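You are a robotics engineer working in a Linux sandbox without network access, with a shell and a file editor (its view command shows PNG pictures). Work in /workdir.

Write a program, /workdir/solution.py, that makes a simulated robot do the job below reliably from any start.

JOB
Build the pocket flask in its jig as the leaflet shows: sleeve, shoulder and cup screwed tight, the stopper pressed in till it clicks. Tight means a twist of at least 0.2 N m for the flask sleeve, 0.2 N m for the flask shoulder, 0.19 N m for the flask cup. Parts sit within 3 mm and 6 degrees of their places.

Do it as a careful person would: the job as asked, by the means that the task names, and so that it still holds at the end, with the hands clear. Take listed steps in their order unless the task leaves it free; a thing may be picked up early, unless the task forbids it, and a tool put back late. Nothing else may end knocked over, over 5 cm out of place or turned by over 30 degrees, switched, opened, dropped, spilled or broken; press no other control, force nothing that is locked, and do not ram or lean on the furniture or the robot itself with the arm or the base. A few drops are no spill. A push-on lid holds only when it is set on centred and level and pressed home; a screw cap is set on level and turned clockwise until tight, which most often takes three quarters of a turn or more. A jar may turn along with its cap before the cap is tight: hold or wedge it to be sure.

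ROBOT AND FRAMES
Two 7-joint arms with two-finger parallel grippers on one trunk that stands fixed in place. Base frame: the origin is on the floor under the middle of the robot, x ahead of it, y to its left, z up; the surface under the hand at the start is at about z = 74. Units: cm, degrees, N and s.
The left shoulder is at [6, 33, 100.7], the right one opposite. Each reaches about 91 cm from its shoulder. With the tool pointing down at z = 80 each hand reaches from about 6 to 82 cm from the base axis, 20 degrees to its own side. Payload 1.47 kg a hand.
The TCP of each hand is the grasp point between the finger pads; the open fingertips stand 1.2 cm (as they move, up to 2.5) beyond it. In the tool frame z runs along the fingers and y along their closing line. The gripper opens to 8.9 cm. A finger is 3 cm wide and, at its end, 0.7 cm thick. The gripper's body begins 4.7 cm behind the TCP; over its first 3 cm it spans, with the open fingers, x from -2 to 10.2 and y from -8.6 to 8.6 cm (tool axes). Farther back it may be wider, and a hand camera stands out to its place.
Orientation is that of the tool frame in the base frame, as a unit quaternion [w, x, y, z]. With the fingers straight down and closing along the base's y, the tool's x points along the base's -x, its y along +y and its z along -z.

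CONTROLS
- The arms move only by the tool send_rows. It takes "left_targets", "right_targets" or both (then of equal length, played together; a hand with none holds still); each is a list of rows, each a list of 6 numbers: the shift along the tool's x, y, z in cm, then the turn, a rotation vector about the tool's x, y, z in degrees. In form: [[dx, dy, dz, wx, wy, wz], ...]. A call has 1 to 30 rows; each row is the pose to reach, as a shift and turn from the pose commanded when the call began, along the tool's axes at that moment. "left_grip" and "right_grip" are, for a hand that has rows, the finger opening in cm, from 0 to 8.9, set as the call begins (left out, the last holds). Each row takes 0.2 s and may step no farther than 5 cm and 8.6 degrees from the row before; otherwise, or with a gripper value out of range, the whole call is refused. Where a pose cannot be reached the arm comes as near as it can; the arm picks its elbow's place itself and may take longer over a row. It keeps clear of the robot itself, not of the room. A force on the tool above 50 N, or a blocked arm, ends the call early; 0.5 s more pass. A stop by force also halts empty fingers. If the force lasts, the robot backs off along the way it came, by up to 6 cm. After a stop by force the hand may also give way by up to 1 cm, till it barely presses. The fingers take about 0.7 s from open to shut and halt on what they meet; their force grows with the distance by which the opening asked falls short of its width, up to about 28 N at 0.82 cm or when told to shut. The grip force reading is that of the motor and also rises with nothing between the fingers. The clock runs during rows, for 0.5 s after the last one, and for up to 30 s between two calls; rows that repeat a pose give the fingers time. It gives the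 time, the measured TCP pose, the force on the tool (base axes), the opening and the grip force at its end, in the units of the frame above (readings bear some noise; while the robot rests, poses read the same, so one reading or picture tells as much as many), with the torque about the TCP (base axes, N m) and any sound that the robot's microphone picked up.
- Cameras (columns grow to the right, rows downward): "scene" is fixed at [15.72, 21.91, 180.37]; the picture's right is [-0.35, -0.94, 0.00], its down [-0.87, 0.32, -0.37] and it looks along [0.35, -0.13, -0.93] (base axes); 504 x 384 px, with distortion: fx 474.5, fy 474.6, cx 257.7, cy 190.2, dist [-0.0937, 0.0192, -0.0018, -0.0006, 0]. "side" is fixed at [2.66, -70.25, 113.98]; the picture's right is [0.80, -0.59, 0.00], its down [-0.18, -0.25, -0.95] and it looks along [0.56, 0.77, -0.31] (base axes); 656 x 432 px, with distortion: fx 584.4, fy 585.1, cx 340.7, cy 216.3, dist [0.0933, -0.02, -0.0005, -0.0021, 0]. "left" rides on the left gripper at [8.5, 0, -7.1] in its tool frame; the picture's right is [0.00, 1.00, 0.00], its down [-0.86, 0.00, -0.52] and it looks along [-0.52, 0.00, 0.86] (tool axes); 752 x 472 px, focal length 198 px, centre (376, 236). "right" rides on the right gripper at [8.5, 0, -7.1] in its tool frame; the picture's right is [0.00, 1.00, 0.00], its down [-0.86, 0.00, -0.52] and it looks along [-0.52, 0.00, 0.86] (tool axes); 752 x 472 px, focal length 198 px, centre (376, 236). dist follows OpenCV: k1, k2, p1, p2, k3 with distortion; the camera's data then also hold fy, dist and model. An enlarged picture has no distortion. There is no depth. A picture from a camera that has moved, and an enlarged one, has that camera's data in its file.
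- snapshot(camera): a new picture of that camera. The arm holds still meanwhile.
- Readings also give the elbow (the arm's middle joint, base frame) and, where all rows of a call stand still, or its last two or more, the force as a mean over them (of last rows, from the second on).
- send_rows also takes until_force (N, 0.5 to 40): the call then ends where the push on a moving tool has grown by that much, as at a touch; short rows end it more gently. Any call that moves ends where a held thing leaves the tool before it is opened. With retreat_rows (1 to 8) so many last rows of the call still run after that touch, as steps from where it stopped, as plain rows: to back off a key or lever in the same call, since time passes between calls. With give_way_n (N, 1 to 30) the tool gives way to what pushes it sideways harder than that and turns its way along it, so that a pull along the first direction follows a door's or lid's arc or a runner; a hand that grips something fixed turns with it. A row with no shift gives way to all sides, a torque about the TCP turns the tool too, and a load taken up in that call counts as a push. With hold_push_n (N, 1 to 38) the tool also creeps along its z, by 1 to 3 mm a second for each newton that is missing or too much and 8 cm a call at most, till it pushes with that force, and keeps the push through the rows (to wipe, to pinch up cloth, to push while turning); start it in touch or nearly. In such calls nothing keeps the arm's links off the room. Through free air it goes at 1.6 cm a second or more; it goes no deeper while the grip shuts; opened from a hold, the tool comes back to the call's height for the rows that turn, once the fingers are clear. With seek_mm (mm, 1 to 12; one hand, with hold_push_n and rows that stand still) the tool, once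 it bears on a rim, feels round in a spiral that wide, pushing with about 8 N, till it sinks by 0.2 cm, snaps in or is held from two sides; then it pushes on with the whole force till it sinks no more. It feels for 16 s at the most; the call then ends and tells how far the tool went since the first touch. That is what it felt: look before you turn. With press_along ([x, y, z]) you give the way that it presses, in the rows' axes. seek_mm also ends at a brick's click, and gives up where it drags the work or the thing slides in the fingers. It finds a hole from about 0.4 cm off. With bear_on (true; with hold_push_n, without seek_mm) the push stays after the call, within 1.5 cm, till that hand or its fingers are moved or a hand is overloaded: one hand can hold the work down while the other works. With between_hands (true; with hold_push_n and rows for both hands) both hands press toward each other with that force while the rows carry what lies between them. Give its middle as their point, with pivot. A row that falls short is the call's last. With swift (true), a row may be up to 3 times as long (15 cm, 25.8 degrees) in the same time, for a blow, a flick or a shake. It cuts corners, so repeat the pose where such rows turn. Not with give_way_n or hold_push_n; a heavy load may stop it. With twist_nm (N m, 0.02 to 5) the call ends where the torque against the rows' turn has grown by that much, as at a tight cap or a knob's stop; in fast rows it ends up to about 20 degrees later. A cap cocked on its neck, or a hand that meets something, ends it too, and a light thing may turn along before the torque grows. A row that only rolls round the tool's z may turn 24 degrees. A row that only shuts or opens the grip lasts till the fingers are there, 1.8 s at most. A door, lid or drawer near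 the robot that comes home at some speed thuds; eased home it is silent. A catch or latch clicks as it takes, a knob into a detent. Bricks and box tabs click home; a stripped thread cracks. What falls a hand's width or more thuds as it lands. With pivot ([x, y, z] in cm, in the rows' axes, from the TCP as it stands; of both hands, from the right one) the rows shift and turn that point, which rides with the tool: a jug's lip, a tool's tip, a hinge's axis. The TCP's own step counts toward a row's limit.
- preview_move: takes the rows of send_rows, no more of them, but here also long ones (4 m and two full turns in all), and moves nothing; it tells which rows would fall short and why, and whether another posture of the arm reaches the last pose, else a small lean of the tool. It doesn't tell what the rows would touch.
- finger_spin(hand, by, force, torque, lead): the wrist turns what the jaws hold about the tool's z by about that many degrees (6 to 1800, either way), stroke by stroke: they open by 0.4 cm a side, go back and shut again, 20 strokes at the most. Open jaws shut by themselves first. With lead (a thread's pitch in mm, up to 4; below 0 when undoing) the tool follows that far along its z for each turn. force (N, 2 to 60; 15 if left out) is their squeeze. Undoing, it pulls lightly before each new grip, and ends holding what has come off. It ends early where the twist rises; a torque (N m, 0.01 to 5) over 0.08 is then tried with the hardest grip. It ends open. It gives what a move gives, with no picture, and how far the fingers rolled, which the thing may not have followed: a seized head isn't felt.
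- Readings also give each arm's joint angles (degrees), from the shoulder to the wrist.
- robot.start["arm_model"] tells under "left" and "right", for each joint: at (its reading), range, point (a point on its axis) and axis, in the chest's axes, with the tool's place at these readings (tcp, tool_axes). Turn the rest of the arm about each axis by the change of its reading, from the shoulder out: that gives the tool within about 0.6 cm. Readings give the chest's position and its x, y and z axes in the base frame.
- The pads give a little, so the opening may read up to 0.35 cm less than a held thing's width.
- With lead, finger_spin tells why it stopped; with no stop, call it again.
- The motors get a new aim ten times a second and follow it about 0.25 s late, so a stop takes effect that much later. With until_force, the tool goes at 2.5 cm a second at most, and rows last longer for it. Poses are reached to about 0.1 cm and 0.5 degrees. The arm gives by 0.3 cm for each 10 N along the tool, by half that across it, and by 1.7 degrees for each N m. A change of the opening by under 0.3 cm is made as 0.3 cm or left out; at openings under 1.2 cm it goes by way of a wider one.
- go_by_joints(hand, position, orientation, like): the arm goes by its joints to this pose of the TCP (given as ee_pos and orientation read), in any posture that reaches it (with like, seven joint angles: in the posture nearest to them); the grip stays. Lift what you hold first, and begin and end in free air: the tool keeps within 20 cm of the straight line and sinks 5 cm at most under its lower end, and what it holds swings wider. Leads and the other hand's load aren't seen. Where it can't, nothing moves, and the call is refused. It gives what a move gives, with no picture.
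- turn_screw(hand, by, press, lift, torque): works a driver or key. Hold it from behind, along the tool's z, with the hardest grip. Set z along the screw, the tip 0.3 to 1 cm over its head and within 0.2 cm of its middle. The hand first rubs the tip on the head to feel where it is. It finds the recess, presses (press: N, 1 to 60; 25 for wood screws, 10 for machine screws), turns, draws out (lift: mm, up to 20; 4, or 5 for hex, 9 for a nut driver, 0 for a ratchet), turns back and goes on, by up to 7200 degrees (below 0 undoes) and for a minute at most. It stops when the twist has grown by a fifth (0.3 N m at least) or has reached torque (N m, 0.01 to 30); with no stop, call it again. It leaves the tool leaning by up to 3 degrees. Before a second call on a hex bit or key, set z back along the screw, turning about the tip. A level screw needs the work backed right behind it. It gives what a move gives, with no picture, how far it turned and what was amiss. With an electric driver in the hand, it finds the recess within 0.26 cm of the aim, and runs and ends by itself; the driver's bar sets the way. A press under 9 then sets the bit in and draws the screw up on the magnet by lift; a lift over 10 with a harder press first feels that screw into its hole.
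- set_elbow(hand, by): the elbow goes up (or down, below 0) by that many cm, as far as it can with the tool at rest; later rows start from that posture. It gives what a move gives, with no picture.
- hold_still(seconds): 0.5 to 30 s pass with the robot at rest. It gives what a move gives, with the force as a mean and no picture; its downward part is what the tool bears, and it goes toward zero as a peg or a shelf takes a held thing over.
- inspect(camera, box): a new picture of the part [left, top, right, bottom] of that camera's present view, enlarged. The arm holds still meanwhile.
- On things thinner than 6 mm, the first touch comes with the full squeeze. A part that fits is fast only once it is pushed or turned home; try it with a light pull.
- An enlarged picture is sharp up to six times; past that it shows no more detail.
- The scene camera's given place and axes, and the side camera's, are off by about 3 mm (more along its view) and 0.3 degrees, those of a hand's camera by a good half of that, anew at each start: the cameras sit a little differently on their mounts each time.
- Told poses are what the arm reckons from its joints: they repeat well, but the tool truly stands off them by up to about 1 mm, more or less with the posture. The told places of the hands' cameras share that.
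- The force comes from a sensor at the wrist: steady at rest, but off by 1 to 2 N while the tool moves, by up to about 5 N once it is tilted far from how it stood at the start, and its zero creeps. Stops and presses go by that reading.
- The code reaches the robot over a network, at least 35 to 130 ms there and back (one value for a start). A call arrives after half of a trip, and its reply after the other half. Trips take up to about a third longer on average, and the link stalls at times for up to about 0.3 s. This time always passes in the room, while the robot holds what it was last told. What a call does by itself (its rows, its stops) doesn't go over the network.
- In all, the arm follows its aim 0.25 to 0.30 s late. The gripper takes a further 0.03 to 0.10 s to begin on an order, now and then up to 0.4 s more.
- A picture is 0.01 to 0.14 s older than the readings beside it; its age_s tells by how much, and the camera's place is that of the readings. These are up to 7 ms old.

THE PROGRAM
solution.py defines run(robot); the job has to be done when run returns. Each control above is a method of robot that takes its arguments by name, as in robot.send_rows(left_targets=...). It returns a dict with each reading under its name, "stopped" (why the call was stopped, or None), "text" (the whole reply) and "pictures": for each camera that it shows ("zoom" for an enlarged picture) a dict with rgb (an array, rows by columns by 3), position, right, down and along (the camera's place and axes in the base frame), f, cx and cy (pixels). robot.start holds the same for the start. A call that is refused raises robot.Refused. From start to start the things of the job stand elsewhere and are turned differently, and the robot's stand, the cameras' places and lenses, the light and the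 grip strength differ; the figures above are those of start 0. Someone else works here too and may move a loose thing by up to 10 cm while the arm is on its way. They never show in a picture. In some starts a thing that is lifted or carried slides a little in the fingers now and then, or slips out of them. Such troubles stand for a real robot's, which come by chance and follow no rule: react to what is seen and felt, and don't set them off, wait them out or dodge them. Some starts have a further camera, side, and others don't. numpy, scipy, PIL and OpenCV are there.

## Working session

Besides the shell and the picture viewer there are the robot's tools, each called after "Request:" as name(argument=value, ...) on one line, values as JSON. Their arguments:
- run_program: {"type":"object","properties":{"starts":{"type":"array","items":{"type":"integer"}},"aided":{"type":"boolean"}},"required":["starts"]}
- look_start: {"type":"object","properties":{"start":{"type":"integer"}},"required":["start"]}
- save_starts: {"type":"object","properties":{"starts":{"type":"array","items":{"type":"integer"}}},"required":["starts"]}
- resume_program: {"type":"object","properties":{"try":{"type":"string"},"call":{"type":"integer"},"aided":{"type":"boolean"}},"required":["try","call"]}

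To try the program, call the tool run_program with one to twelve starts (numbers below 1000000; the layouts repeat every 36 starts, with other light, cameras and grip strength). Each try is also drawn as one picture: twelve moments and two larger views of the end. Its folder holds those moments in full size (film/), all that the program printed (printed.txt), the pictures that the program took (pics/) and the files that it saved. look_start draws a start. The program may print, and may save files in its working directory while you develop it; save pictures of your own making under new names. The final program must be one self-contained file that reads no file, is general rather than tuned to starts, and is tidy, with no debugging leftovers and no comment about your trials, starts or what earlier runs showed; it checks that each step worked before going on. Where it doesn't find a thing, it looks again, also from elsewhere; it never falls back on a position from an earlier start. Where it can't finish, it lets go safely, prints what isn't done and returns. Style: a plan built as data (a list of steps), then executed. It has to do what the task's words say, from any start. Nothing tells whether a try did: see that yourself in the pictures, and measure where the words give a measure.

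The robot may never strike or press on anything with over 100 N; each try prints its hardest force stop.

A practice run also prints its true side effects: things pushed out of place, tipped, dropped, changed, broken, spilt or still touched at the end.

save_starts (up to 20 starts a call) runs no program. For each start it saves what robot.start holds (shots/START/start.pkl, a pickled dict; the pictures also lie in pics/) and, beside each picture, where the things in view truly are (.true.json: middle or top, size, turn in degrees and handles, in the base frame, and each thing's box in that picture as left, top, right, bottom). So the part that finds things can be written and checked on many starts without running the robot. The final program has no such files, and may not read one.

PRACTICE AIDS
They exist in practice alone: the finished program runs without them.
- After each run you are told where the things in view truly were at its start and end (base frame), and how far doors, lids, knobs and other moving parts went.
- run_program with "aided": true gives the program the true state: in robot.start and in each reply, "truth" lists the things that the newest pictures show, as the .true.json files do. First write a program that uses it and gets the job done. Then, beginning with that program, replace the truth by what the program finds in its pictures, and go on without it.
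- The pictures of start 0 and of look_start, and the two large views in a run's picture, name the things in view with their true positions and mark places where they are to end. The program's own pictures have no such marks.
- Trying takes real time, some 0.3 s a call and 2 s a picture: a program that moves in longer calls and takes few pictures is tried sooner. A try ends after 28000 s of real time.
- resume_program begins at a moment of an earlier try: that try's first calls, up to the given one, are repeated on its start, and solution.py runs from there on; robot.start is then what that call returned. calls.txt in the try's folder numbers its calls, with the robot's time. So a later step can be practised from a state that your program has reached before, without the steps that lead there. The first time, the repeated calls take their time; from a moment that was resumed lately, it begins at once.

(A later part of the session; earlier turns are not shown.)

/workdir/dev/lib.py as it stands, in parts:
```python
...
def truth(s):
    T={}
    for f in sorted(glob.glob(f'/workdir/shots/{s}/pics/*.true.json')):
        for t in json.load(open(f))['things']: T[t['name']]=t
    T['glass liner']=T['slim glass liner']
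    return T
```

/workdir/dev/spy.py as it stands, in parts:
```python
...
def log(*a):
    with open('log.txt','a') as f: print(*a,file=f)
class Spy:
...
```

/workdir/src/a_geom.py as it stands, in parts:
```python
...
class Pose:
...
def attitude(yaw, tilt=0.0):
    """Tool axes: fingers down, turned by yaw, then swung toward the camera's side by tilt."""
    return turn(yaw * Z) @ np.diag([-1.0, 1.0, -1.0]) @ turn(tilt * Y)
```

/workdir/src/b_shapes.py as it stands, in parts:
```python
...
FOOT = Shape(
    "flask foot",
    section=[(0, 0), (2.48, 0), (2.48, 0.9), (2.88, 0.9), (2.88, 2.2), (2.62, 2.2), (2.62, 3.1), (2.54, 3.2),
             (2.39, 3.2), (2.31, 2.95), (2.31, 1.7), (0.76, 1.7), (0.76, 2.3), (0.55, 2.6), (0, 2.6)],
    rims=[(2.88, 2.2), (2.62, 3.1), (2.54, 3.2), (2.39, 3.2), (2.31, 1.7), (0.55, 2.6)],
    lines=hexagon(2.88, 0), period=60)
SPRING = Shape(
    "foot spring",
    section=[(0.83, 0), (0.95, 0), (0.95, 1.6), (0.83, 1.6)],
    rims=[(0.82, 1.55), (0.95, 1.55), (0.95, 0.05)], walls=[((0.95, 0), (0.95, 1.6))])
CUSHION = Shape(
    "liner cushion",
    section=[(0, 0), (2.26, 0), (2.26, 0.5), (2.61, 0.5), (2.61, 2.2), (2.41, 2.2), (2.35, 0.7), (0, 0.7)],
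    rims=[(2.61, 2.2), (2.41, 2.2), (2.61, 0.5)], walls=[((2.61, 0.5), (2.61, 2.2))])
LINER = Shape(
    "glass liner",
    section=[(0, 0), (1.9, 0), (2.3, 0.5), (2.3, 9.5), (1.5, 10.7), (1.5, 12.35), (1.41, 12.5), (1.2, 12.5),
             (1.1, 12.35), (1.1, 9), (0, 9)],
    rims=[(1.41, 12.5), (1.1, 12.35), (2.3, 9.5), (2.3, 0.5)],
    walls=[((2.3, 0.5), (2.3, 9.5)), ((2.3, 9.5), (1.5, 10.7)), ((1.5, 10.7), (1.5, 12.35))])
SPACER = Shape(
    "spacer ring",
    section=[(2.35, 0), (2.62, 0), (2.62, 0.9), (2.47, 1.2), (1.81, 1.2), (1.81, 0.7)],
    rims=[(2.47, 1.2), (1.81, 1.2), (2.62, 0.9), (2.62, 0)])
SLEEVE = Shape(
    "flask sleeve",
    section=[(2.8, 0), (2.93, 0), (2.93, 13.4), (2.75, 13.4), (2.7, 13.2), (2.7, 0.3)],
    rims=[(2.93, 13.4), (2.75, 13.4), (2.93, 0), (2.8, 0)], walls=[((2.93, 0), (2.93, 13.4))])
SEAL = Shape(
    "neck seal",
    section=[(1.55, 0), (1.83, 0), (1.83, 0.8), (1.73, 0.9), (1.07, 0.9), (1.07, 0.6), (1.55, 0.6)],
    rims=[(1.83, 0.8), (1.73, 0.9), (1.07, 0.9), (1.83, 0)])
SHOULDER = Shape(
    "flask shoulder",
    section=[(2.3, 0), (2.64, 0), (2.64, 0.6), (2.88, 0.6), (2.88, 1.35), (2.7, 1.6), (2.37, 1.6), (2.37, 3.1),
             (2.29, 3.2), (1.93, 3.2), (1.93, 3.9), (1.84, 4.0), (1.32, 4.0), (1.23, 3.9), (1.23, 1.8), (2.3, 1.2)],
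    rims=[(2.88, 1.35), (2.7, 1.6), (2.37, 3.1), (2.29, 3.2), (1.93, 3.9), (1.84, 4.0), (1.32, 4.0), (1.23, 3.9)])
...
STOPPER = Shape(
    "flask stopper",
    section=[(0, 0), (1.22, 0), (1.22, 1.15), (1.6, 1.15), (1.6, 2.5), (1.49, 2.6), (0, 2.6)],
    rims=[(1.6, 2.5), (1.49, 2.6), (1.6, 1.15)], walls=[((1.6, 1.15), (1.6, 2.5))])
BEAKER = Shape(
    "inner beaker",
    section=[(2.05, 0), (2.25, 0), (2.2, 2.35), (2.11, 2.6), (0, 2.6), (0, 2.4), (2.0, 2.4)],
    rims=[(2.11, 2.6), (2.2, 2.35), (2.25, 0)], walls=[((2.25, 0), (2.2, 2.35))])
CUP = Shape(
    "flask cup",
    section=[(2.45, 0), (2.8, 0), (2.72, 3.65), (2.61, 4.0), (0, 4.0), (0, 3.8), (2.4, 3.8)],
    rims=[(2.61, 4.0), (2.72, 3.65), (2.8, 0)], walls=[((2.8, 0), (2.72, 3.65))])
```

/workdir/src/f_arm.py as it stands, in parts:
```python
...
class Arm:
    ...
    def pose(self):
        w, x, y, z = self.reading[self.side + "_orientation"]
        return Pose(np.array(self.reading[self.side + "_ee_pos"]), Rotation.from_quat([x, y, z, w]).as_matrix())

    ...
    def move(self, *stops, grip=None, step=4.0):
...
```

```bash
cd /workdir; for f in dev/build.sh dev/spy.py dev/tr.py dev/lib.py dev/mont.py dev/kin.py dev/e1.py dev/t3.py show_truth.py; do echo "=== $f"; cat $f; done
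```

```text
=== dev/build.sh
#!/bin/bash
# usage: build.sh tail.py
cd /workdir; cat src/[a-y]_*.py dev/spy.py "$1" > solution.py; python3 -m py_compile solution.py
=== dev/spy.py
import pickle, time
np.set_printoptions(precision=3,suppress=True,linewidth=220)
def log(*a):
    with open('log.txt','a') as f: print(*a,file=f)
class Spy:
    def __init__(s,robot):
        s._r=robot; s.Refused=robot.Refused; s.start=robot.start; s.n=0; s.k=0; s.truth={}
        s._keep('start',{},robot.start)
    def _keep(s,name,k,r):
        d={a:b for a,b in r.items() if a!='pictures'}
        d['pictures']={c:{a:b for a,b in p.items() if a!='rgb'} for c,p in r.get('pictures',{}).items()}
        for t in r.get('truth') or []: s.truth[t['name']]=t
        with open('trace.pkl','ab') as f: pickle.dump((s.n,name,k,d),f)
    def __getattr__(s,name):
        def call(**k):
            r=getattr(s._r,name)(**k); s.n+=1; s._keep(name,k,r); return r
        return call
=== dev/tr.py
import pickle
def trace(run):
    out=[]
    with open(run+'/trace.pkl','rb') as f:
        while True:
            try: out.append(pickle.load(f))
            except EOFError: return out
=== dev/lib.py
import sys,pickle,json,glob,os,time
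for _f in sorted(glob.glob('/workdir/src/[a-y]_*.py')): exec(compile(open(_f).read(),_f,'exec'),globals())
from mont import mont
np.set_printoptions(precision=3,suppress=True,linewidth=200)
def draw(pic,items,gamma=0.75,k=1):
    im=(255*(pic.rgb/255.)**gamma).astype(np.uint8)
    if k!=1: im=cv2.resize(im,None,fx=k,fy=k,interpolation=cv2.INTER_CUBIC)
    for shape,pose in items:
        pts,_=pic.outline(shape,pose)
        for u in pic.project(pose(pts)): cv2.circle(im,tuple(np.round(((u+.5)*k-.5)*16).astype(int)),12,(255,0,255),-1,cv2.LINE_AA,4)
    return im
def loadpkl(f,opening=8.9):
    z=pickle.load(open(f,'rb')); A=np.array([z['right'],z['down'],z['along']])
    return Picture(z,z['position']-A.T@CAMERA_AXES@CAMERA_AT,opening)
def truth(s):
    T={}
    for f in sorted(glob.glob(f'/workdir/shots/{s}/pics/*.true.json')):
        for t in json.load(open(f))['things']: T[t['name']]=t
    T['glass liner']=T['slim glass liner']
    return T
=== dev/mont.py
import sys
from PIL import Image, ImageDraw
def mont(files,out='/workdir/m.png',cols=3,w=None,crop=None,gamma=1,label=True):
    ims=[Image.open(f).convert('RGB') if isinstance(f,str) else Image.fromarray(f) for f in files]
    if crop: ims=[i.crop((int(i.width*crop),0,int(i.width*(1-crop)),i.height)) for i in ims]
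    if w: ims=[i.resize((w,int(i.height*w/i.width)),Image.LANCZOS) for i in ims]
    if gamma!=1: ims=[i.point(lambda v:int(255*(v/255)**gamma)) for i in ims]
    W=max(i.width for i in ims);H=max(i.height for i in ims)
    M=Image.new('RGB',(W*cols,H*((len(ims)+cols-1)//cols)))
    for k,i in enumerate(ims):
        if label and isinstance(files[k],str): ImageDraw.Draw(i).text((3,3),files[k].split('/')[-1],fill=(255,255,0))
        M.paste(i,(W*(k%cols),H*(k//cols)))
    M.save(out)
=== dev/kin.py
import numpy as np, pickle
from scipy.spatial.transform import Rotation as Rot
class Kin:
    def __init__(s,m,chest=(0,0,100.7)):
        s.at=np.radians(m['at']); s.rng=np.radians(m['range']); s.pt=np.array(m['point'])+chest
        s.ax=np.array(m['axis']); s.ax/=np.linalg.norm(s.ax,axis=1)[:,None]
        s.tcp=np.array(m['tcp'])+chest; s.R0=np.array(m['tool_axes']).T
    def fk(s,q):
        R=np.eye(3); t=np.zeros(3); P=[];A=[]
        for i in range(7):
            P.append(R@s.pt[i]+t); A.append(R@s.ax[i])
            Ri=Rot.from_rotvec(s.ax[i]*(q[i]-s.at[i])).as_matrix()
            t=t+R@(s.pt[i]-Ri@s.pt[i]); R=R@Ri
        return R@s.tcp+t,R@s.R0,np.array(P),np.array(A)
    def ik(s,p,R,q,it=60):
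        q=q.copy()
        for _ in range(it):
            p1,R1,P,A=s.fk(q)
            e=np.r_[p-p1,20*Rot.from_matrix(R@R1.T).as_rotvec()]
            if np.linalg.norm(e)<0.02: break
            J=np.vstack([np.cross(A,p1-P).T,20*A.T])
            dq=J.T@np.linalg.solve(J@J.T+1.0*np.eye(6),e)
            dq*=min(1,0.25/np.abs(dq).max())
            q=np.clip(q+dq,s.rng[:,0],s.rng[:,1])
        return q,np.linalg.norm(e)
def down(yaw):
    return Rot.from_euler('z',yaw,degrees=True).as_matrix()@np.diag([-1.,1,-1])
if __name__=='__main__':
    np.set_printoptions(precision=1,suppress=True,linewidth=200)
    st=pickle.load(open('shots/0/start.pkl','rb'))
    for side in('left','right'):
        k=Kin(st['arm_model'][side])
        p,R,P,A=k.fk(np.zeros(7)); print(side,'zero',p,'\n',P,'\n',A.round(2))
        sg=1 if side=='left' else -1
        for z in(76,90,100,110):
            for y in (33,):
                q=k.at.copy()
                for x in np.arange(45,95,0.5):
                    q,e=k.ik(np.array([x,sg*y,z]),down(0),q)
                    if e>0.05: break
                print(z,y,'max x',x-0.5,np.degrees(q))
        for xy in[(55,0),(70,0),(70,-10),(70,10),(40,40),(40,-10),(40,-40),(78,40),(78,-35)]:
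            q=k.at.copy(); q,e=k.ik(np.array([*xy,95]),down(0),q,200); print(xy,np.degrees(q),round(e,2))
=== dev/e1.py
from PIL import Image
def run(robot):
    robot=Spy(robot); T=robot.truth; T['glass liner']=T['slim glass liner']
    L,R=Arm(robot,'left'),Arm(robot,'right')
    sc=robot.start['pictures']['side']
    def side(c,rad,nm):
        d=c-sc['position']; z=d@sc['along']; x=d@sc['right']/z; y=d@sc['down']/z; r2=x*x+y*y; s=1+sc['dist'][0]*r2+sc['dist'][1]*r2*r2
        u=sc['cx']+sc['f']*x*s; v=sc['cy']+sc['f']*y*s; hh=max(36,sc['f']*rad/z); hw=hh*656/432
        u=np.clip(u,hw,656-hw); v=np.clip(v,hh,432-hh)
        z=robot.inspect(camera='side',box=[int(u-hw),int(v-hh),int(u+hw),int(v+hh)])['pictures']['zoom']
        pickle.dump(dict(z,c=c),open(nm+'.pkl','wb')); Image.fromarray(z['rgb']).save(nm+'.png')
    view=np.array([40,-35,102.])
    vy=heading(sc['along']); log(view,vy)
    for A in (R,L):
        o=L if A is R else R
        o.move(([38,o.sign*36,104],o.sign*20,0))
        at=view if A is R else np.array([44,-10,102.])
        vy=heading(at-sc['position'])
        for S,tipz in ((FOOT,1.1),(SPRING,1.0),(CUSHION,1.0),(SPACER,0.3),(SEAL,0.25),(SHOULDER,.8),(RING,.1),(STOPPER,1.4),(BEAKER,1),(CUP,1.5),(LINER,7.5)):
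            t=T[S.name]; c=np.array([*t['centre'][:2],74.])
            if S is RING: c+=[0,1.05,1.95]
            if (c[1]>2)!=(A is L): continue
            w=2*S.radius if S is not SHOULDER else 5.76
            yaw=A.sign*90 if S in (RING,LINER) else A.sign*20
            if S is SPRING: yaw=A.sign*60
            g=c+[0,0,tipz+tip_reach(w)]
            A.move((np.r_[g[:2],100],yaw,0),(g+[0,0,7],yaw,0),grip=w+1.6)
            pic=A.look(c+[0,0,S.height/2],max(S.height/2,S.radius)+1.5)
            pose=Pose(c,turn((t['yaw']+30*(S is FOOT))*Z))
            f=refine([pic],S,search(pic,S,pose,grid((X,.6,.1),(Y,.6,.1)))[0],[X,Y,.2*Z])
            g[:2]=f.pose.p[:2]
            A.move((g+[0,0,2],yaw,0),(g,yaw,0),step=1.5)
            A.grip(w-0.9); log(S.name,f.pose.p-c,f.match,'width',A.opening,A.reading[A.side+'_grip_force'],A.force)
            inh=Pose(g,attitude(yaw)).inverse@Pose(np.r_[g[:2],c[2]])
            try:
                A.move((np.r_[g[:2],100],yaw,0))
                A.look(A.pose(inh([0,0,S.height/2])),S.radius+1.5)
                y0=vy-180 if A is R else vy+180
                for k,(yy,tt) in enumerate(((y0,0),(y0-A.sign*90,0),(y0,40))):
                    A.move((at,yy,tt)); side(A.pose(inh([0,0,S.height/2])),max(S.radius,S.height/2)+.5,S.name.replace(' ','_')+f'_{k}')
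                A.move((np.r_[g[:2],100],yaw,0),(g+[0,0,3],yaw,0)); A.move((g+[0,0,.05],yaw,0),step=1)
            except Trouble as e: log('trouble',e)
            A.grip(w+1.6); A.move((np.r_[g[:2],100],yaw,0))
=== dev/t3.py
from lib import *
def proj(p,P):
    d=P-p['position']; z=d@p['along']; x=d@p['right']/z; y=d@p['down']/z
    if 'dist' in p:
        r2=np.minimum(x*x+y*y,1.5); s=1+p['dist'][0]*r2+p['dist'][1]*r2*r2; x=x*s;y=y*s
    return np.stack([p['cx']+p['f']*x,p['cy']+p['f']*y],-1).astype(np.float32)
def orth(s,cam,z,xr,yr,k):
    p=pickle.load(open(f'/workdir/shots/{s}/start.pkl','rb'))['pictures'][cam]
    J=np.array(truth(s)['carrying ring']['centre'])+[-6.15,24.5,0]
    y,x=np.meshgrid(np.arange(yr[1],yr[0],-1/k),np.arange(xr[1],xr[0],-1/k))
    im=sample(p['rgb'],proj(p,np.stack([x+J[0],y+J[1],z+0*x],-1))); im=(255*(im/255)**0.6).astype(np.uint8)
    for v in range(yr[0],yr[1],10):
        c=int((yr[1]-v)*k); cv2.line(im,(c,0),(c,8),(255,255,0)); cv2.putText(im,str(v),(c-8,20),0,.35,(255,255,0)); im[::6,c]=(255,255,0)
    for v in range(xr[0],xr[1],10):
        c=int((xr[1]-v)*k); cv2.putText(im,str(v),(0,c),0,.35,(255,255,0)); im[c-1,::6]=(255,255,0)
    return im
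mont([orth(2,'scene',74,(-50,60),(-80,80),4.5),orth(6,'scene',74,(-50,60),(-80,80),4.5),orth(2,'left',0,(-90,20),(-60,100),4.5),orth(0,'left',0,(-90,20),(-60,100),4.5)],cols=2)
=== show_truth.py
import json,glob,sys,pickle
def truth(s):
    T={}
    for f in sorted(glob.glob(f'shots/{s}/pics/*.true.json')):
        for t in json.load(open(f))['things']:
            T[(t['name'],tuple(t['centre']))]=t
    return list(T.values())
if __name__=='__main__':
  for s in sys.argv[1:]:
    p=pickle.load(open(f'shots/{s}/start.pkl','rb'))
    print('==',s,list(p['pictures']),p['left_ee_pos'],p['right_ee_pos'],p['chest position'])
    for t in sorted(truth(s),key=lambda t:t['name']):
        if 'probe' in t['name']: continue
        print('  %-20s'%t['name'],t['centre'],t['size'],t['yaw'],t['tilt'],t['foot_top_z'],{k:v for k,v in t.items() if k not in('name','centre','size','yaw','tilt','foot_top_z','box')} or '')
```

```bash
cd /workdir/dev; sed -i 's/im\[::6,c\]=/im[::6,c-1]=/' t3.py; python3 t3.py
```

```text
(no output)
```

View /workdir/m.png

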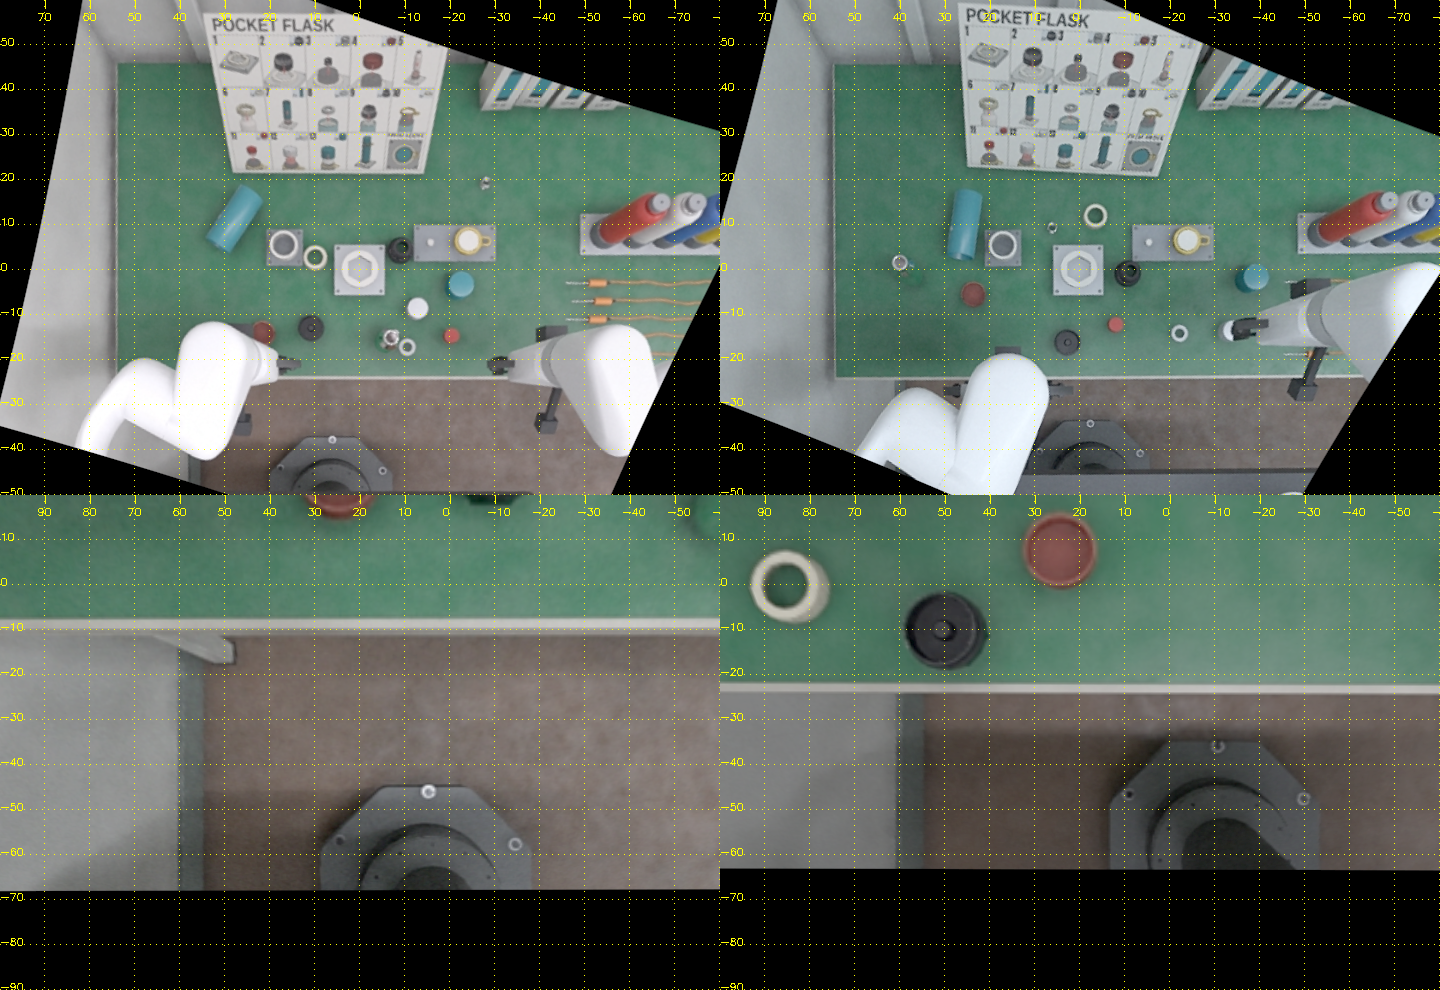

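View /workdir/start0/pics/000_side.png

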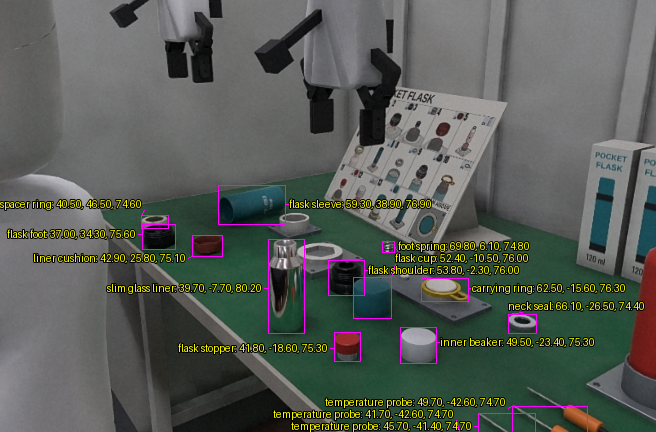

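```bash
cd /workdir/dev; cat > t4.py <<'E'
from lib import *
for s in range(36):
    T=truth(s); p=pickle.load(open(f'/workdir/shots/{s}/start.pkl','rb'))
    J=np.array(T['carrying ring']['centre'][:2])+[-6.15,24.5]
    far=max((min(np.hypot(t['centre'][0]-6,t['centre'][1]-sg*33) for sg in(1,-1)),n) for n,t in T.items() if n in [S.name for S in (FOOT,SPRING,CUSHION,LINER,SPACER,SLEEVE,SEAL,SHOULDER,STOPPER,BEAKER,CUP)])
    print(s,J,'dL %.0f dR %.0f'%(np.hypot(J[0]-6,J[1]-33),np.hypot(J[0]-6,J[1]+33)),'wall %.0f'%(J[1]+54),'Lelb',p['left_elbow'][1],'L',np.round(p['left_ee_pos']),'slv',T['flask sleeve']['centre'][:2],T['flask sleeve']['yaw'],'far %.0f %s'%far)
print(p['arm_model']['left'])
E
python3 t4.py
```

```text
0 [56.35  8.9 ] dL 56 dR 66 wall 63 Lelb 38.38 L [ 41.  22. 106.] slv [59.3, 38.9] -173.0 far 69 foot spring
1 [66.35  3.9 ] dL 67 dR 71 wall 58 Lelb 34.91 L [ 43.  16. 101.] slv [53.5, 5.2] -175.0 far 76 flask shoulder
2 [66.35 -6.1 ] dL 72 dR 66 wall 48 Lelb 33.71 L [ 44.  13. 101.] slv [76.9, 21.1] -33.0 far 80 foot spring
3 [51.35 -1.1 ] dL 57 dR 55 wall 53 Lelb 33.81 L [ 48.  23. 100.] slv [44.1, 28.5] -7.0 far 63 spacer ring
4 [51.35 -1.1 ] dL 57 dR 55 wall 53 Lelb 35.88 L [ 38.  10. 109.] slv [61.6, 22.7] 128.0 far 65 flask foot
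5 [56.35  3.9 ] dL 58 dR 62 wall 58 Lelb 35.11 L [ 43.  16. 102.] slv [42.8, 13.5] -46.0 far 67 liner cushion
6 [61.35 13.9 ] dL 59 dR 73 wall 68 Lelb 50.29 L [ 36.  29. 109.] slv [70.7, 38.7] -8.0 far 71 spacer ring
7 [56.35 13.9 ] dL 54 dR 69 wall 68 Lelb 25.72 L [25. 56. 98.] slv [59.9, 45.9] 95.0 far 72 flask stopper
8 [61.35 13.9 ] dL 59 dR 73 wall 68 Lelb 35.81 L [ 43.  17. 107.] slv [59.8, 38.1] 168.0 far 75 flask shoulder
9 [56.35  3.9 ] dL 58 dR 62 wall 58 Lelb 47.11 L [ 42.  20. 105.] slv [42.7, 31.2] 88.0 far 71 liner cushion
10 [56.35 13.9 ] dL 54 dR 69 wall 68 Lelb 42.51 L [ 44.  30. 105.] slv [43.3, 48.0] -58.0 far 67 neck seal
11 [51.35  3.9 ] dL 54 dR 58 wall 58 Lelb 36.0 L [ 38.  10. 106.] slv [46.9, 34.5] -36.0 far 65 foot spring
12 [51.35  3.9 ] dL 54 dR 58 wall 58 Lelb 39.19 L [ 40.  23. 104.] slv [48.1, 40.7] 50.0 far 67 foot spring
13 [51.35  3.9 ] dL 54 dR 58 wall 58 Lelb 34.18 L [ 44.  14. 102.] slv [50.7, 30.4] 19.0 far 66 flask cup
14 [66.35  8.9 ] dL 65 dR 73 wall 63 Lelb 38.2 L [ 41.  22. 107.] slv [60.0, 42.5] -177.0 far 77 flask foot
15 [66.35 -1.1 ] dL 69 dR 68 wall 53 Lelb 33.89 L [ 44.  13. 102.] slv [75.8, 25.6] 29.0 far 81 neck seal
16 [66.35  8.9 ] dL 65 dR 73 wall 63 Lelb 37.01 L [ 42.  20. 109.] slv [67.8, 35.7] -46.0 far 77 inner beaker
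17 [56.25 -1.  ] dL 61 dR 60 wall 53 Lelb 35.38 L [ 43.  16. 105.] slv [41.0, 24.3] 58.0 far 69 flask stopper
18 [66.35  3.9 ] dL 67 dR 71 wall 58 Lelb 35.51 L [ 43.  16. 107.] slv [73.1, 40.8] 53.0 far 80 foot spring
19 [66.35  9.  ] dL 65 dR 74 wall 63 Lelb 45.31 L [ 38.  27. 109.] slv [78.6, 43.7] -144.0 far 76 flask stopper
20 [61.35 -1.1 ] dL 65 dR 64 wall 53 Lelb 37.22 L [ 42.  20. 107.] slv [42.4, 25.2] -56.0 far 72 flask shoulder
21 [56.35  3.9 ] dL 58 dR 62 wall 58 Lelb 35.9 L [ 38.  10. 106.] slv [55.9, 26.7] 35.0 far 67 flask stopper
22 [61.35  8.9 ] dL 60 dR 69 wall 63 Lelb 52.8 L [ 38.  26. 107.] slv [74.2, 16.5] 38.0 far 74 glass liner
23 [66.35 -1.1 ] dL 69 dR 68 wall 53 Lelb 31.28 L [ 45.   9. 105.] slv [72.8, 31.5] 83.0 far 81 flask cup
24 [66.35 -6.1 ] dL 72 dR 66 wall 48 Lelb 35.69 L [ 42.  20. 106.] slv [68.8, 29.3] -119.0 far 71 inner beaker
25 [66.35 -1.1 ] dL 69 dR 68 wall 53 Lelb 35.5 L [ 43.  17. 104.] slv [59.6, 14.5] -147.0 far 80 foot spring
26 [61.35  3.9 ] dL 63 dR 67 wall 58 Lelb 36.0 L [ 43.  18. 101.] slv [61.2, 35.8] -123.0 far 65 liner cushion
27 [61.35 -1.1 ] dL 65 dR 64 wall 53 Lelb 34.0 L [ 45.  12. 104.] slv [71.5, 32.8] -16.0 far 75 inner beaker
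28 [56.35 -1.1 ] dL 61 dR 60 wall 53 Lelb 31.2 L [ 45.  10. 100.] slv [48.3, 36.8] 11.0 far 67 inner beaker
29 [66.35 -1.1 ] dL 69 dR 68 wall 53 Lelb 39.51 L [ 37.  12. 108.] slv [48.1, 20.5] 152.0 far 76 foot spring
30 [56.35 13.9 ] dL 54 dR 69 wall 68 Lelb 46.5 L [ 42.  20. 107.] slv [54.1, 33.0] -169.0 far 66 flask stopper
31 [56.35 -6.1 ] dL 64 dR 57 wall 48 Lelb 31.5 L [ 45.  10. 105.] slv [69.2, 10.0] -75.0 far 70 liner cushion
32 [56.35  4.  ] dL 58 dR 62 wall 58 Lelb 35.8 L [ 43.  17. 104.] slv [60.4, 48.1] 56.0 far 72 foot spring
33 [66.35 -1.1 ] dL 69 dR 68 wall 53 Lelb 35.39 L [ 43.  16. 105.] slv [61.1, 30.1] 44.0 far 75 neck seal
34 [56.35 -1.1 ] dL 61 dR 60 wall 53 Lelb 33.4 L [44. 14. 99.] slv [41.6, 12.4] -65.0 far 68 liner cushion
35 [51.35  3.9 ] dL 54 dR 58 wall 58 Lelb 42.59 L [ 41.  22. 109.] slv [39.7, 36.6] -5.0 far 64 inner beaker
{'at': [60.81, -27.0, -32.87, 117.48, -14.24, 85.62, -148.15], 'range': [[-175.0, 175.0], [-116.0, 118.0], [-175.0, 175.0], [-3.0, 181.0], [-175.0, 175.0], [-95.0, 178.0], [-175.0, 175.0]], 'point': [[6.0, 33.0, 0.0], [6.0, 33.0, 0.0], [-0.49, 44.61, 26.11], [3.92, 42.57, 28.11], [34.38, 25.84, 33.1], [34.38, 25.84, 33.1], [40.85, 21.79, 23.43]], 'axis': [[0.0, 0.0, -1.0], [0.873, 0.4878, 0.0], [0.2215, -0.3964, -0.891], [0.4973, 0.8319, -0.2464], [-0.8464, 0.5276, 0.0729], [0.5289, 0.8487, -0.0012], [-0.0023, 0.0028, 1.0]], 'slides': [False, False, False, False, False, False, False], 'tcp': [40.89, 21.75, 8.45], 'tool_axes': [[-1.0, 0.0014, -0.0023], [0.0014, 1.0, -0.0028], [0.0023, -0.0028, -1.0]]}
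```

```bash
cd /workdir; cat > dev/e2.py <<'E'
def run(robot):
    robot=Spy(robot)
    L,R=Arm(robot,'left'),Arm(robot,'right')
    def st(A,tag):
        r=A.reading; log(tag,'t',r['time_s'],A.pose.p,'q',r[A.side+'_joint angles'],'elb',r[A.side+'_elbow'],r['stopped'],'|',r['text'][:200].replace('\n',' / '))
    def gj(A,p,yaw,tilt,like=None):
        x,y,z,w=Rotation.from_matrix(attitude(yaw,tilt)).as_quat()
        k=dict(hand=A.side,position=list(map(float,p)),orientation=[w,x,y,z])
        if like is not None: k['like']=list(map(float,like))
        t=time.time()
        try:
            A.reading=robot.go_by_joints(**k); A.aim=Pose(np.array(p,float),attitude(yaw,tilt)); A.yaw,A.tilt=yaw,tilt
        except robot.Refused as e: log('refused',e)
        st(A,f'gj {p} {yaw} {tilt} real {time.time()-t:.1f}')
    def se(A,by):
        t=time.time()
        try: A.reading=robot.set_elbow(hand=A.side,by=by)
        except robot.Refused as e: log('refused',e)
        st(A,f'se {by} real {time.time()-t:.1f}')
    def mv(A,p,yaw,tilt):
        t=time.time()
        try: A.move((np.array(p,float),yaw,tilt))
        except Trouble as e: log('trouble',e)
        st(A,f'mv {p} {yaw} {tilt} real {time.time()-t:.1f}')
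    st(R,'start'); se(R,20); 
    mv(R,[45,-30,108],-90,0); se(R,20)
    mv(R,[55,-10,104],-180,0); se(R,20); se(R,-3); se(R,20)
    mv(R,[70,-20,104],-180,25); se(R,20)
    mv(R,[35,-30,100],-270,0); se(R,20)
    mv(R,[35,-30,80],-270,0); mv(R,[35,-30,100],-270,0)
    gj(R,[55,-10,104],-90,0,[25,0,0,110,0,110,-60])
    gj(R,[55,-10,104],-270,0,[25,0,0,110,0,110,120])
    gj(R,[55,-10,104],-270,0,[60,0,-30,110,0,110,120])
    gj(R,[70,-20,104],-180,25,[15,30,0,110,0,110,0])
    gj(R,[40,-36,104],-90,0,[0,0,0,110,0,110,-90])
    st(L,'start'); se(L,20)
    gj(L,[45,30,104],90,0,[0,0,0,110,0,110,-90])
    gj(L,[45,47,104],90,0,[-20,0,0,110,0,110,-90])
    gj(L,[60,35,100],180,0,[0,0,0,110,0,110,0])
    gj(L,[85,35,100],180,0,[0,0,0,110,0,110,0])
    gj(L,[60,30,100],180,0,[-20,0,20,110,0,110,0])
    gj(L,[60,30,100],180,0,[20,0,-20,110,0,110,0])
    log(L.reading['text'])
E
dev/build.sh dev/e2.py
```

```text
(no output)
```

Request:
run_program(starts=[2], aided=true)

```text
start 2: the program ran to its end; ended at 54 s after 25 calls; force stops 0; side effects: none; picture: runs/010_start2/film.png
truly, at the start (base frame, cm): flask foot middle [53.6, 4.6, 75.6], turned -120.0 degrees; foot spring middle [85.6, -33.7, 74.8], turned -165.0 degrees; liner cushion middle [52.4, 15.1, 75.1], turned 102.0 degrees; slim glass liner middle [50.5, -11.6, 80.2], turned 141.0 degrees; spacer ring middle [69.3, 3.7, 74.6], turned -99.0 degrees; neck seal middle [49.6, -16.6, 74.4], turned -168.0 degrees; carrying ring middle [72.5, -30.6, 76.3], turned -90.0 degrees; inner beaker middle [57.9, -18.6, 75.3], turned -9.0 degrees; flask sleeve middle [76.9, 21.1, 76.9], turned -33.0 degrees; flask shoulder middle [70.7, -15.0, 76.0], turned 35.0 degrees; flask stopper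 middle [51.9, -25.9, 75.3], turned -29.0 degrees; flask cup middle [62.8, -27.7, 76.0], turned 11.0 degrees; temperature probe middle [47.7, -56.4, 74.7], turned 0.0 degrees; temperature probe middle [51.7, -57.6, 74.7], turned 0.0 degrees; temperature probe middle [55.7, -56.4, 74.7], turned 0.0 degrees; temperature probe middle [59.7, -57.6, 74.7], turned 0.0 degrees
truly, at the end (base frame, cm): flask foot middle [53.6, 4.6, 75.6], turned -120.0 degrees; foot spring middle [85.6, -33.7, 74.8], turned -165.0 degrees; liner cushion middle [52.4, 15.1, 75.1], turned 102.0 degrees; slim glass liner middle [50.5, -11.6, 80.2], turned 141.0 degrees; spacer ring middle [69.3, 3.7, 74.6], turned -99.0 degrees; neck seal middle [49.6, -16.6, 74.4], turned -168.0 degrees; carrying ring middle [72.5, -30.6, 76.3], turned -90.0 degrees; inner beaker middle [57.9, -18.6, 75.3], turned -9.0 degrees; flask sleeve middle [76.9, 21.1, 76.9], turned -33.0 degrees; flask shoulder middle [70.7, -15.0, 76.0], turned 35.0 degrees; flask stopper middle [51.9, -25.9, 75.3], turned -29.0 degrees; flask cup middle [62.8, -27.7, 76.0], turned 11.0 degrees; temperature probe middle [47.7, -56.4, 74.7], turned 0.0 degrees; temperature probe middle [51.7, -57.6, 74.7], turned 0.0 degrees; temperature probe middle [55.7, -56.4, 74.7], turned 0.0 degrees; temperature probe middle [59.7, -57.6, 74.7], turned 0.0 degrees
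```

```bash
cd /workdir; cut -c1-330 runs/010_start2/log.txt
```

```text
start t 0.0 [ 44.3  -32.89  98.67] q [72.0, -38.9, -58.4, 129.3, -33.4, 76.3, -150.7] elb [5.21, -49.81, 125.18] None | time_s: 0.0 / left_ee_pos: [44.21, 13.49, 101.17] / left_orientation: [-0.001, 0.0, 1.0, 0.001] / left_force: [0.0, 0.0, 0.0] / left_torque: [0.0, 0.0, 0.0] / left_gripper_width: 8.88 / left_grip_force: 0.2 / l
se 20 real 1.0 t 1.5 [ 44.3  -32.88  98.67] q [33.7, -20.2, -29.9, 131.1, -10.8, 67.1, -170.4] elb [2.6, -38.39, 129.8] None | time_s: 1.5 / left_ee_pos: [44.21, 13.5, 101.17] / left_orientation: [-0.001, 0.0, 1.0, 0.001] / left_force: [0.1, 0.1, 0.0] / left_torque: [-0.01, 0.01, 0.0] / left_gripper_width: 8.88 / left_grip_force
mv [45, -30, 108] -90 0 real 1.9 t 5.0 [ 45.   -29.95 108.04] q [21.6, -17.7, -14.4, 115.7, -4.4, 81.4, -81.6] elb [2.7, -35.7, 130.21] None | time_s: 5.0 / left_ee_pos: [44.21, 13.49, 101.17] / left_orientation: [-0.001, 0.0, 1.0, 0.001] / left_force: [0.0, 0.1, -0.1] / left_mean force: [0.02, 0.07, 0.05] / left_torque: [-0.02,
se 20 real 0.7 t 5.9 [ 45.   -29.96 108.03] q [21.6, -17.7, -14.4, 115.7, -4.4, 81.4, -81.6] elb [2.7, -35.7, 130.21] None | time_s: 5.9 / left_ee_pos: [44.21, 13.49, 101.17] / left_orientation: [-0.001, 0.0, 1.0, 0.001] / left_force: [-0.1, 0.2, 0.0] / left_torque: [-0.04, -0.02, -0.01] / left_gripper_width: 8.88 / left_grip_fo
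mv [55, -10, 104] -180 0 real 3.0 t 9.6 [ 54.96  -9.98 103.95] q [26.7, 12.5, -1.7, 89.5, 0.3, 78.2, 24.8] elb [16.29, -27.99, 128.2] None | time_s: 9.6 / left_ee_pos: [44.21, 13.49, 101.17] / left_orientation: [-0.001, 0.0, 1.0, 0.001] / left_force: [0.1, 0.1, 0.1] / left_mean force: [-0.01, -0.01, 0.03] / left_torque: [-0.01, 
se 20 real 0.5 t 10.5 [ 54.96  -9.99 103.96] q [26.7, 12.5, -1.7, 89.5, 0.3, 78.2, 24.7] elb [16.29, -27.99, 128.2] None | time_s: 10.5 / left_ee_pos: [44.21, 13.49, 101.17] / left_orientation: [-0.001, 0.0, 1.0, 0.001] / left_force: [0.1, -0.1, 0.1] / left_torque: [0.01, 0.02, -0.01] / left_gripper_width: 8.88 / left_grip_force
se -3 real 0.9 t 12.5 [ 55.   -10.02 104.01] q [82.0, 30.2, -75.3, 88.1, 29.3, 84.4, 5.5] elb [13.31, -18.0, 125.3] None | time_s: 12.5 / left_ee_pos: [44.21, 13.5, 101.17] / left_orientation: [-0.001, 0.0, 1.0, 0.001] / left_force: [-0.1, 0.2, 0.2] / left_torque: [-0.02, 0.0, -0.01] / left_gripper_width: 8.88 / left_grip_force:
se 20 real 1.3 t 14.0 [ 54.98 -10.05 103.96] q [61.5, 16.1, -42.9, 89.3, 11.0, 79.0, 17.4] elb [14.8, -24.29, 127.8] None | time_s: 14.0 / left_ee_pos: [44.21, 13.48, 101.17] / left_orientation: [-0.001, 0.0, 1.0, 0.001] / left_force: [-0.2, 0.2, 0.0] / left_torque: [-0.02, -0.02, -0.01] / left_gripper_width: 8.88 / left_grip_fo
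mv [70, -20, 104] -180 25 real 1.0 t 16.1 [ 69.94 -20.06 104.04] q [49.5, 21.3, -43.6, 92.6, 13.2, 47.4, 4.3] elb [18.0, -24.5, 126.59] None | time_s: 16.1 / left_ee_pos: [44.21, 13.49, 101.17] / left_orientation: [-0.001, 0.0, 1.0, 0.001] / left_force: [-0.1, 0.1, 0.1] / left_mean force: [-0.14, 0.08, 0.04] / left_torque: [-0.0
se 20 real 0.6 t 17.3 [ 69.99 -20.01 104.02] q [35.2, 18.0, -25.9, 92.8, 3.4, 46.5, 10.3] elb [18.4, -27.1, 127.1] None | time_s: 17.3 / left_ee_pos: [44.2, 13.5, 101.17] / left_orientation: [-0.001, 0.0, 1.0, 0.001] / left_force: [-0.2, 0.0, 0.0] / left_torque: [0.01, -0.02, -0.01] / left_gripper_width: 8.88 / left_grip_force: 
mv [35, -30, 100] -270 0 real 1.7 t 20.9 [ 34.96 -29.95  99.93] q [33.3, -40.4, -21.6, 143.7, -14.2, 75.0, 110.4] elb [-5.7, -43.02, 126.18] None | time_s: 20.9 / left_ee_pos: [44.2, 13.47, 101.17] / left_orientation: [-0.001, 0.0, 1.0, 0.001] / left_force: [0.0, 0.2, -0.3] / left_mean force: [0.04, -0.01, -0.11] / left_torque: 
se 20 real 1.1 t 22.0 [ 34.99 -29.99  99.93] q [23.1, -38.3, -13.8, 144.0, -8.8, 73.7, 104.8] elb [-6.5, -39.69, 126.89] None | time_s: 22.0 / left_ee_pos: [44.21, 13.49, 101.17] / left_orientation: [-0.001, 0.0, 1.0, 0.001] / left_force: [0.2, 0.1, 0.0] / left_torque: [-0.02, 0.04, -0.01] / left_gripper_width: 8.88 / left_grip_
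mv [35, -30, 80] -270 0 real 1.0 t 24.1 [ 34.96 -30.04  79.95] q [23.7, -15.5, -20.3, 164.4, -10.3, 30.6, 103.1] elb [3.9, -35.9, 130.2] None | time_s: 24.1 / left_ee_pos: [44.21, 13.5, 101.17] / left_orientation: [-0.001, 0.0, 1.0, 0.001] / left_force: [0.0, 0.1, -0.1] / left_mean force: [0.04, 0.07, -0.02] / left_torque: [-0.0
mv [35, -30, 100] -270 0 real 1.1 t 26.3 [ 34.96 -30.    99.99] q [22.5, -38.3, -13.3, 143.9, -8.4, 73.8, 104.5] elb [-6.6, -39.51, 126.87] None | time_s: 26.3 / left_ee_pos: [44.21, 13.49, 101.17] / left_orientation: [-0.001, 0.0, 1.0, 0.001] / left_force: [0.0, 0.0, 0.1] / left_mean force: [0.04, -0.05, 0.02] / left_torque: [0
gj [55, -10, 104] -90 0 real 2.6 t 30.4 [ 55.01  -9.97 104.05] q [2.8, 13.6, 26.0, 89.4, -6.2, 78.4, -60.8] elb [17.4, -30.08, 128.11] None | time_s: 30.4 / left_ee_pos: [44.22, 13.49, 101.17] / left_orientation: [-0.001, 0.0, 1.0, 0.001] / left_force: [-0.2, 0.2, -0.1] / left_torque: [-0.03, -0.03, 0.0] / left_gripper_width: 8.
gj [55, -10, 104] -270 0 real 2.3 t 34.6 [ 54.98 -10.01 104.  ] q [49.6, 14.0, -28.3, 89.3, 6.6, 78.6, 110.9] elb [15.4, -25.8, 127.99] None | time_s: 34.6 / left_ee_pos: [44.21, 13.49, 101.17] / left_orientation: [-0.001, 0.0, 1.0, 0.001] / left_force: [0.0, -0.3, 0.0] / left_torque: [0.03, 0.02, -0.01] / left_gripper_width: 8.
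gj [55, -10, 104] -270 0 real 1.0 t 35.5 [ 55.   -10.02 104.02] q [49.5, 14.0, -28.3, 89.2, 6.6, 78.7, 110.8] elb [15.4, -25.8, 127.99] None | time_s: 35.5 / left_ee_pos: [44.21, 13.49, 101.17] / left_orientation: [-0.001, 0.0, 1.0, 0.001] / left_force: [-0.1, -0.1, 0.0] / left_torque: [0.0, -0.01, -0.01] / left_gripper_width: 8
gj [70, -20, 104] -180 25 real 1.5 t 38.0 [ 70.06 -19.99 103.95] q [-23.3, 21.7, 43.5, 91.7, -27.4, 50.2, 28.6] elb [20.61, -35.39, 126.5] None | time_s: 38.0 / left_ee_pos: [44.21, 13.48, 101.18] / left_orientation: [-0.001, 0.0, 1.0, 0.0] / left_force: [-0.2, 0.0, -0.1] / left_torque: [-0.01, -0.03, -0.01] / left_gripper_width
gj [40, -36, 104] -90 0 real 1.8 t 41.0 [ 40.04 -35.96 104.01] q [31.2, -31.4, -28.4, 130.0, -14.6, 78.6, -80.9] elb [-2.4, -41.0, 128.11] None | time_s: 41.0 / left_ee_pos: [44.22, 13.49, 101.17] / left_orientation: [-0.001, 0.0, 1.0, 0.0] / left_force: [-0.1, 0.0, 0.0] / left_torque: [0.0, -0.03, -0.01] / left_gripper_width: 8
start t 0.0 [ 44.21  13.49 101.17] q [40.4, -9.4, -12.4, 119.4, -2.1, 69.9, -151.2] elb [7.01, 33.71, 130.4] None | time_s: 0.0 / left_ee_pos: [44.21, 13.49, 101.17] / left_orientation: [-0.001, 0.0, 1.0, 0.001] / left_force: [0.0, 0.0, 0.0] / left_torque: [0.0, 0.0, 0.0] / left_gripper_width: 8.88 / left_grip_force: 0.2 / left_
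se 20 real 1.0 t 41.9 [ 44.21  13.49 101.17] q [40.3, -9.3, -12.4, 119.4, -2.1, 69.9, -151.2] elb [7.01, 33.71, 130.4] None | time_s: 41.9 / left_ee_pos: [44.21, 13.49, 101.17] / left_orientation: [-0.001, 0.0, 1.0, 0.001] / left_force: [0.1, -0.2, 0.0] / left_torque: [0.02, 0.0, 0.0] / left_gripper_width: 8.88 / left_grip_force
gj [45, 30, 104] 90 0 real 1.2 t 44.2 [ 44.99  29.99 104.02] q [24.7, -18.0, -17.4, 122.3, -5.7, 74.9, -80.2] elb [2.69, 36.2, 130.11] None | time_s: 44.2 / left_ee_pos: [44.99, 29.99, 104.02] / left_orientation: [-0.002, 0.709, -0.705, -0.001] / left_force: [0.3, 0.1, -0.4] / left_torque: [0.0, 0.04, -0.02] / left_gripper_width
gj [45, 47, 104] 90 0 real 1.0 t 46.0 [ 45.72  41.45 103.95] q [19.0, -15.7, -27.5, 119.3, -7.2, 75.1, -96.5] elb [3.51, 36.4, 130.18] stopped (left hand): the arm was blocked (forearm on something outside); the commanded pose is now the measured one | time_s: 46.0 / left_ee_pos: [45.72, 41.45, 103.95] / left_orientation: [-0.00
gj [60, 35, 100] 180 0 real 2.1 t 48.6 [60.02 35.   99.98] q [27.5, 14.7, -33.8, 95.9, 8.6, 72.0, -8.1] elb [17.7, 30.2, 127.9] None | time_s: 48.6 / left_ee_pos: [60.02, 35.0, 99.98] / left_orientation: [0.001, 1.0, 0.0, 0.001] / left_force: [-0.2, -0.1, 0.1] / left_torque: [0.01, -0.02, -0.01] / left_gripper_width: 8.88 / left
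refused it found no way there; nothing moved
gj [85, 35, 100] 180 0 real 0.2 t 48.6 [60.02 35.   99.98] q [27.5, 14.7, -33.8, 95.9, 8.6, 72.0, -8.1] elb [17.7, 30.2, 127.9] None | time_s: 48.6 / left_ee_pos: [60.02, 35.0, 99.98] / left_orientation: [0.001, 1.0, 0.0, 0.001] / left_force: [-0.2, -0.1, 0.1] / left_torque: [0.01, -0.02, -0.01] / left_gripper_width: 8.88 / left
gj [60, 30, 100] 180 0 real 1.5 t 51.2 [ 59.99  29.78 100.24] q [-37.7, 17.5, 47.7, 95.3, -13.5, 73.1, 12.3] elb [18.01, 37.39, 127.6] None | time_s: 51.2 / left_ee_pos: [59.99, 29.78, 100.24] / left_orientation: [0.0, 1.0, -0.003, 0.001] / left_force: [0.1, 0.2, -0.1] / left_torque: [-0.03, 0.02, -0.02] / left_gripper_width: 8.
gj [60, 30, 100] 180 0 real 2.4 t 53.9 [59.94 29.99 99.99] q [40.3, 16.5, -42.9, 95.5, 11.8, 72.7, -5.0] elb [17.49, 27.99, 127.69] None | time_s: 53.9 / left_ee_pos: [59.94, 29.99, 99.99] / left_orientation: [0.002, 1.0, 0.0, -0.001] / left_force: [0.3, -0.4, -0.1] / left_torque: [0.06, 0.05, -0.02] / left_gripper_width: 8.88 /
time_s: 53.9
left_ee_pos: [59.94, 29.99, 99.99]
left_orientation: [0.002, 1.0, 0.0, -0.001]
left_force: [0.3, -0.4, -0.1]
left_torque: [0.06, 0.05, -0.02]
left_gripper_width: 8.88
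left_grip_force: 0.1
left_joint angles: [40.3, 16.5, -42.9, 95.5, 11.8, 72.7, -5.0]
left_elbow: [17.49, 27.99, 127.69]
right_ee_pos: [40.03, -36.0, 104.03]
right_orientation: [-0.001, 0.706, 0.708, 0.0]
right_force: [-0.2, 0.1, 0.0]
right_torque: [-0.01, -0.03, -0.01]
right_gripper_width: 8.88
right_grip_force: 0.0
right_joint angles: [31.1, -31.2, -28.4, 129.8, -14.5, 78.7, -80.8]
right_elbow: [-2.31, -40.89, 128.19]
the left forearm leant on something, up to 16 N
chest position: [-0.0, 0.0, 100.7]
chest axes: [[1.0, 0.0, 0.0], [0.0, 1.0, 0.0], [0.0, 0.0, 1.0]]
stops so far: 1
```

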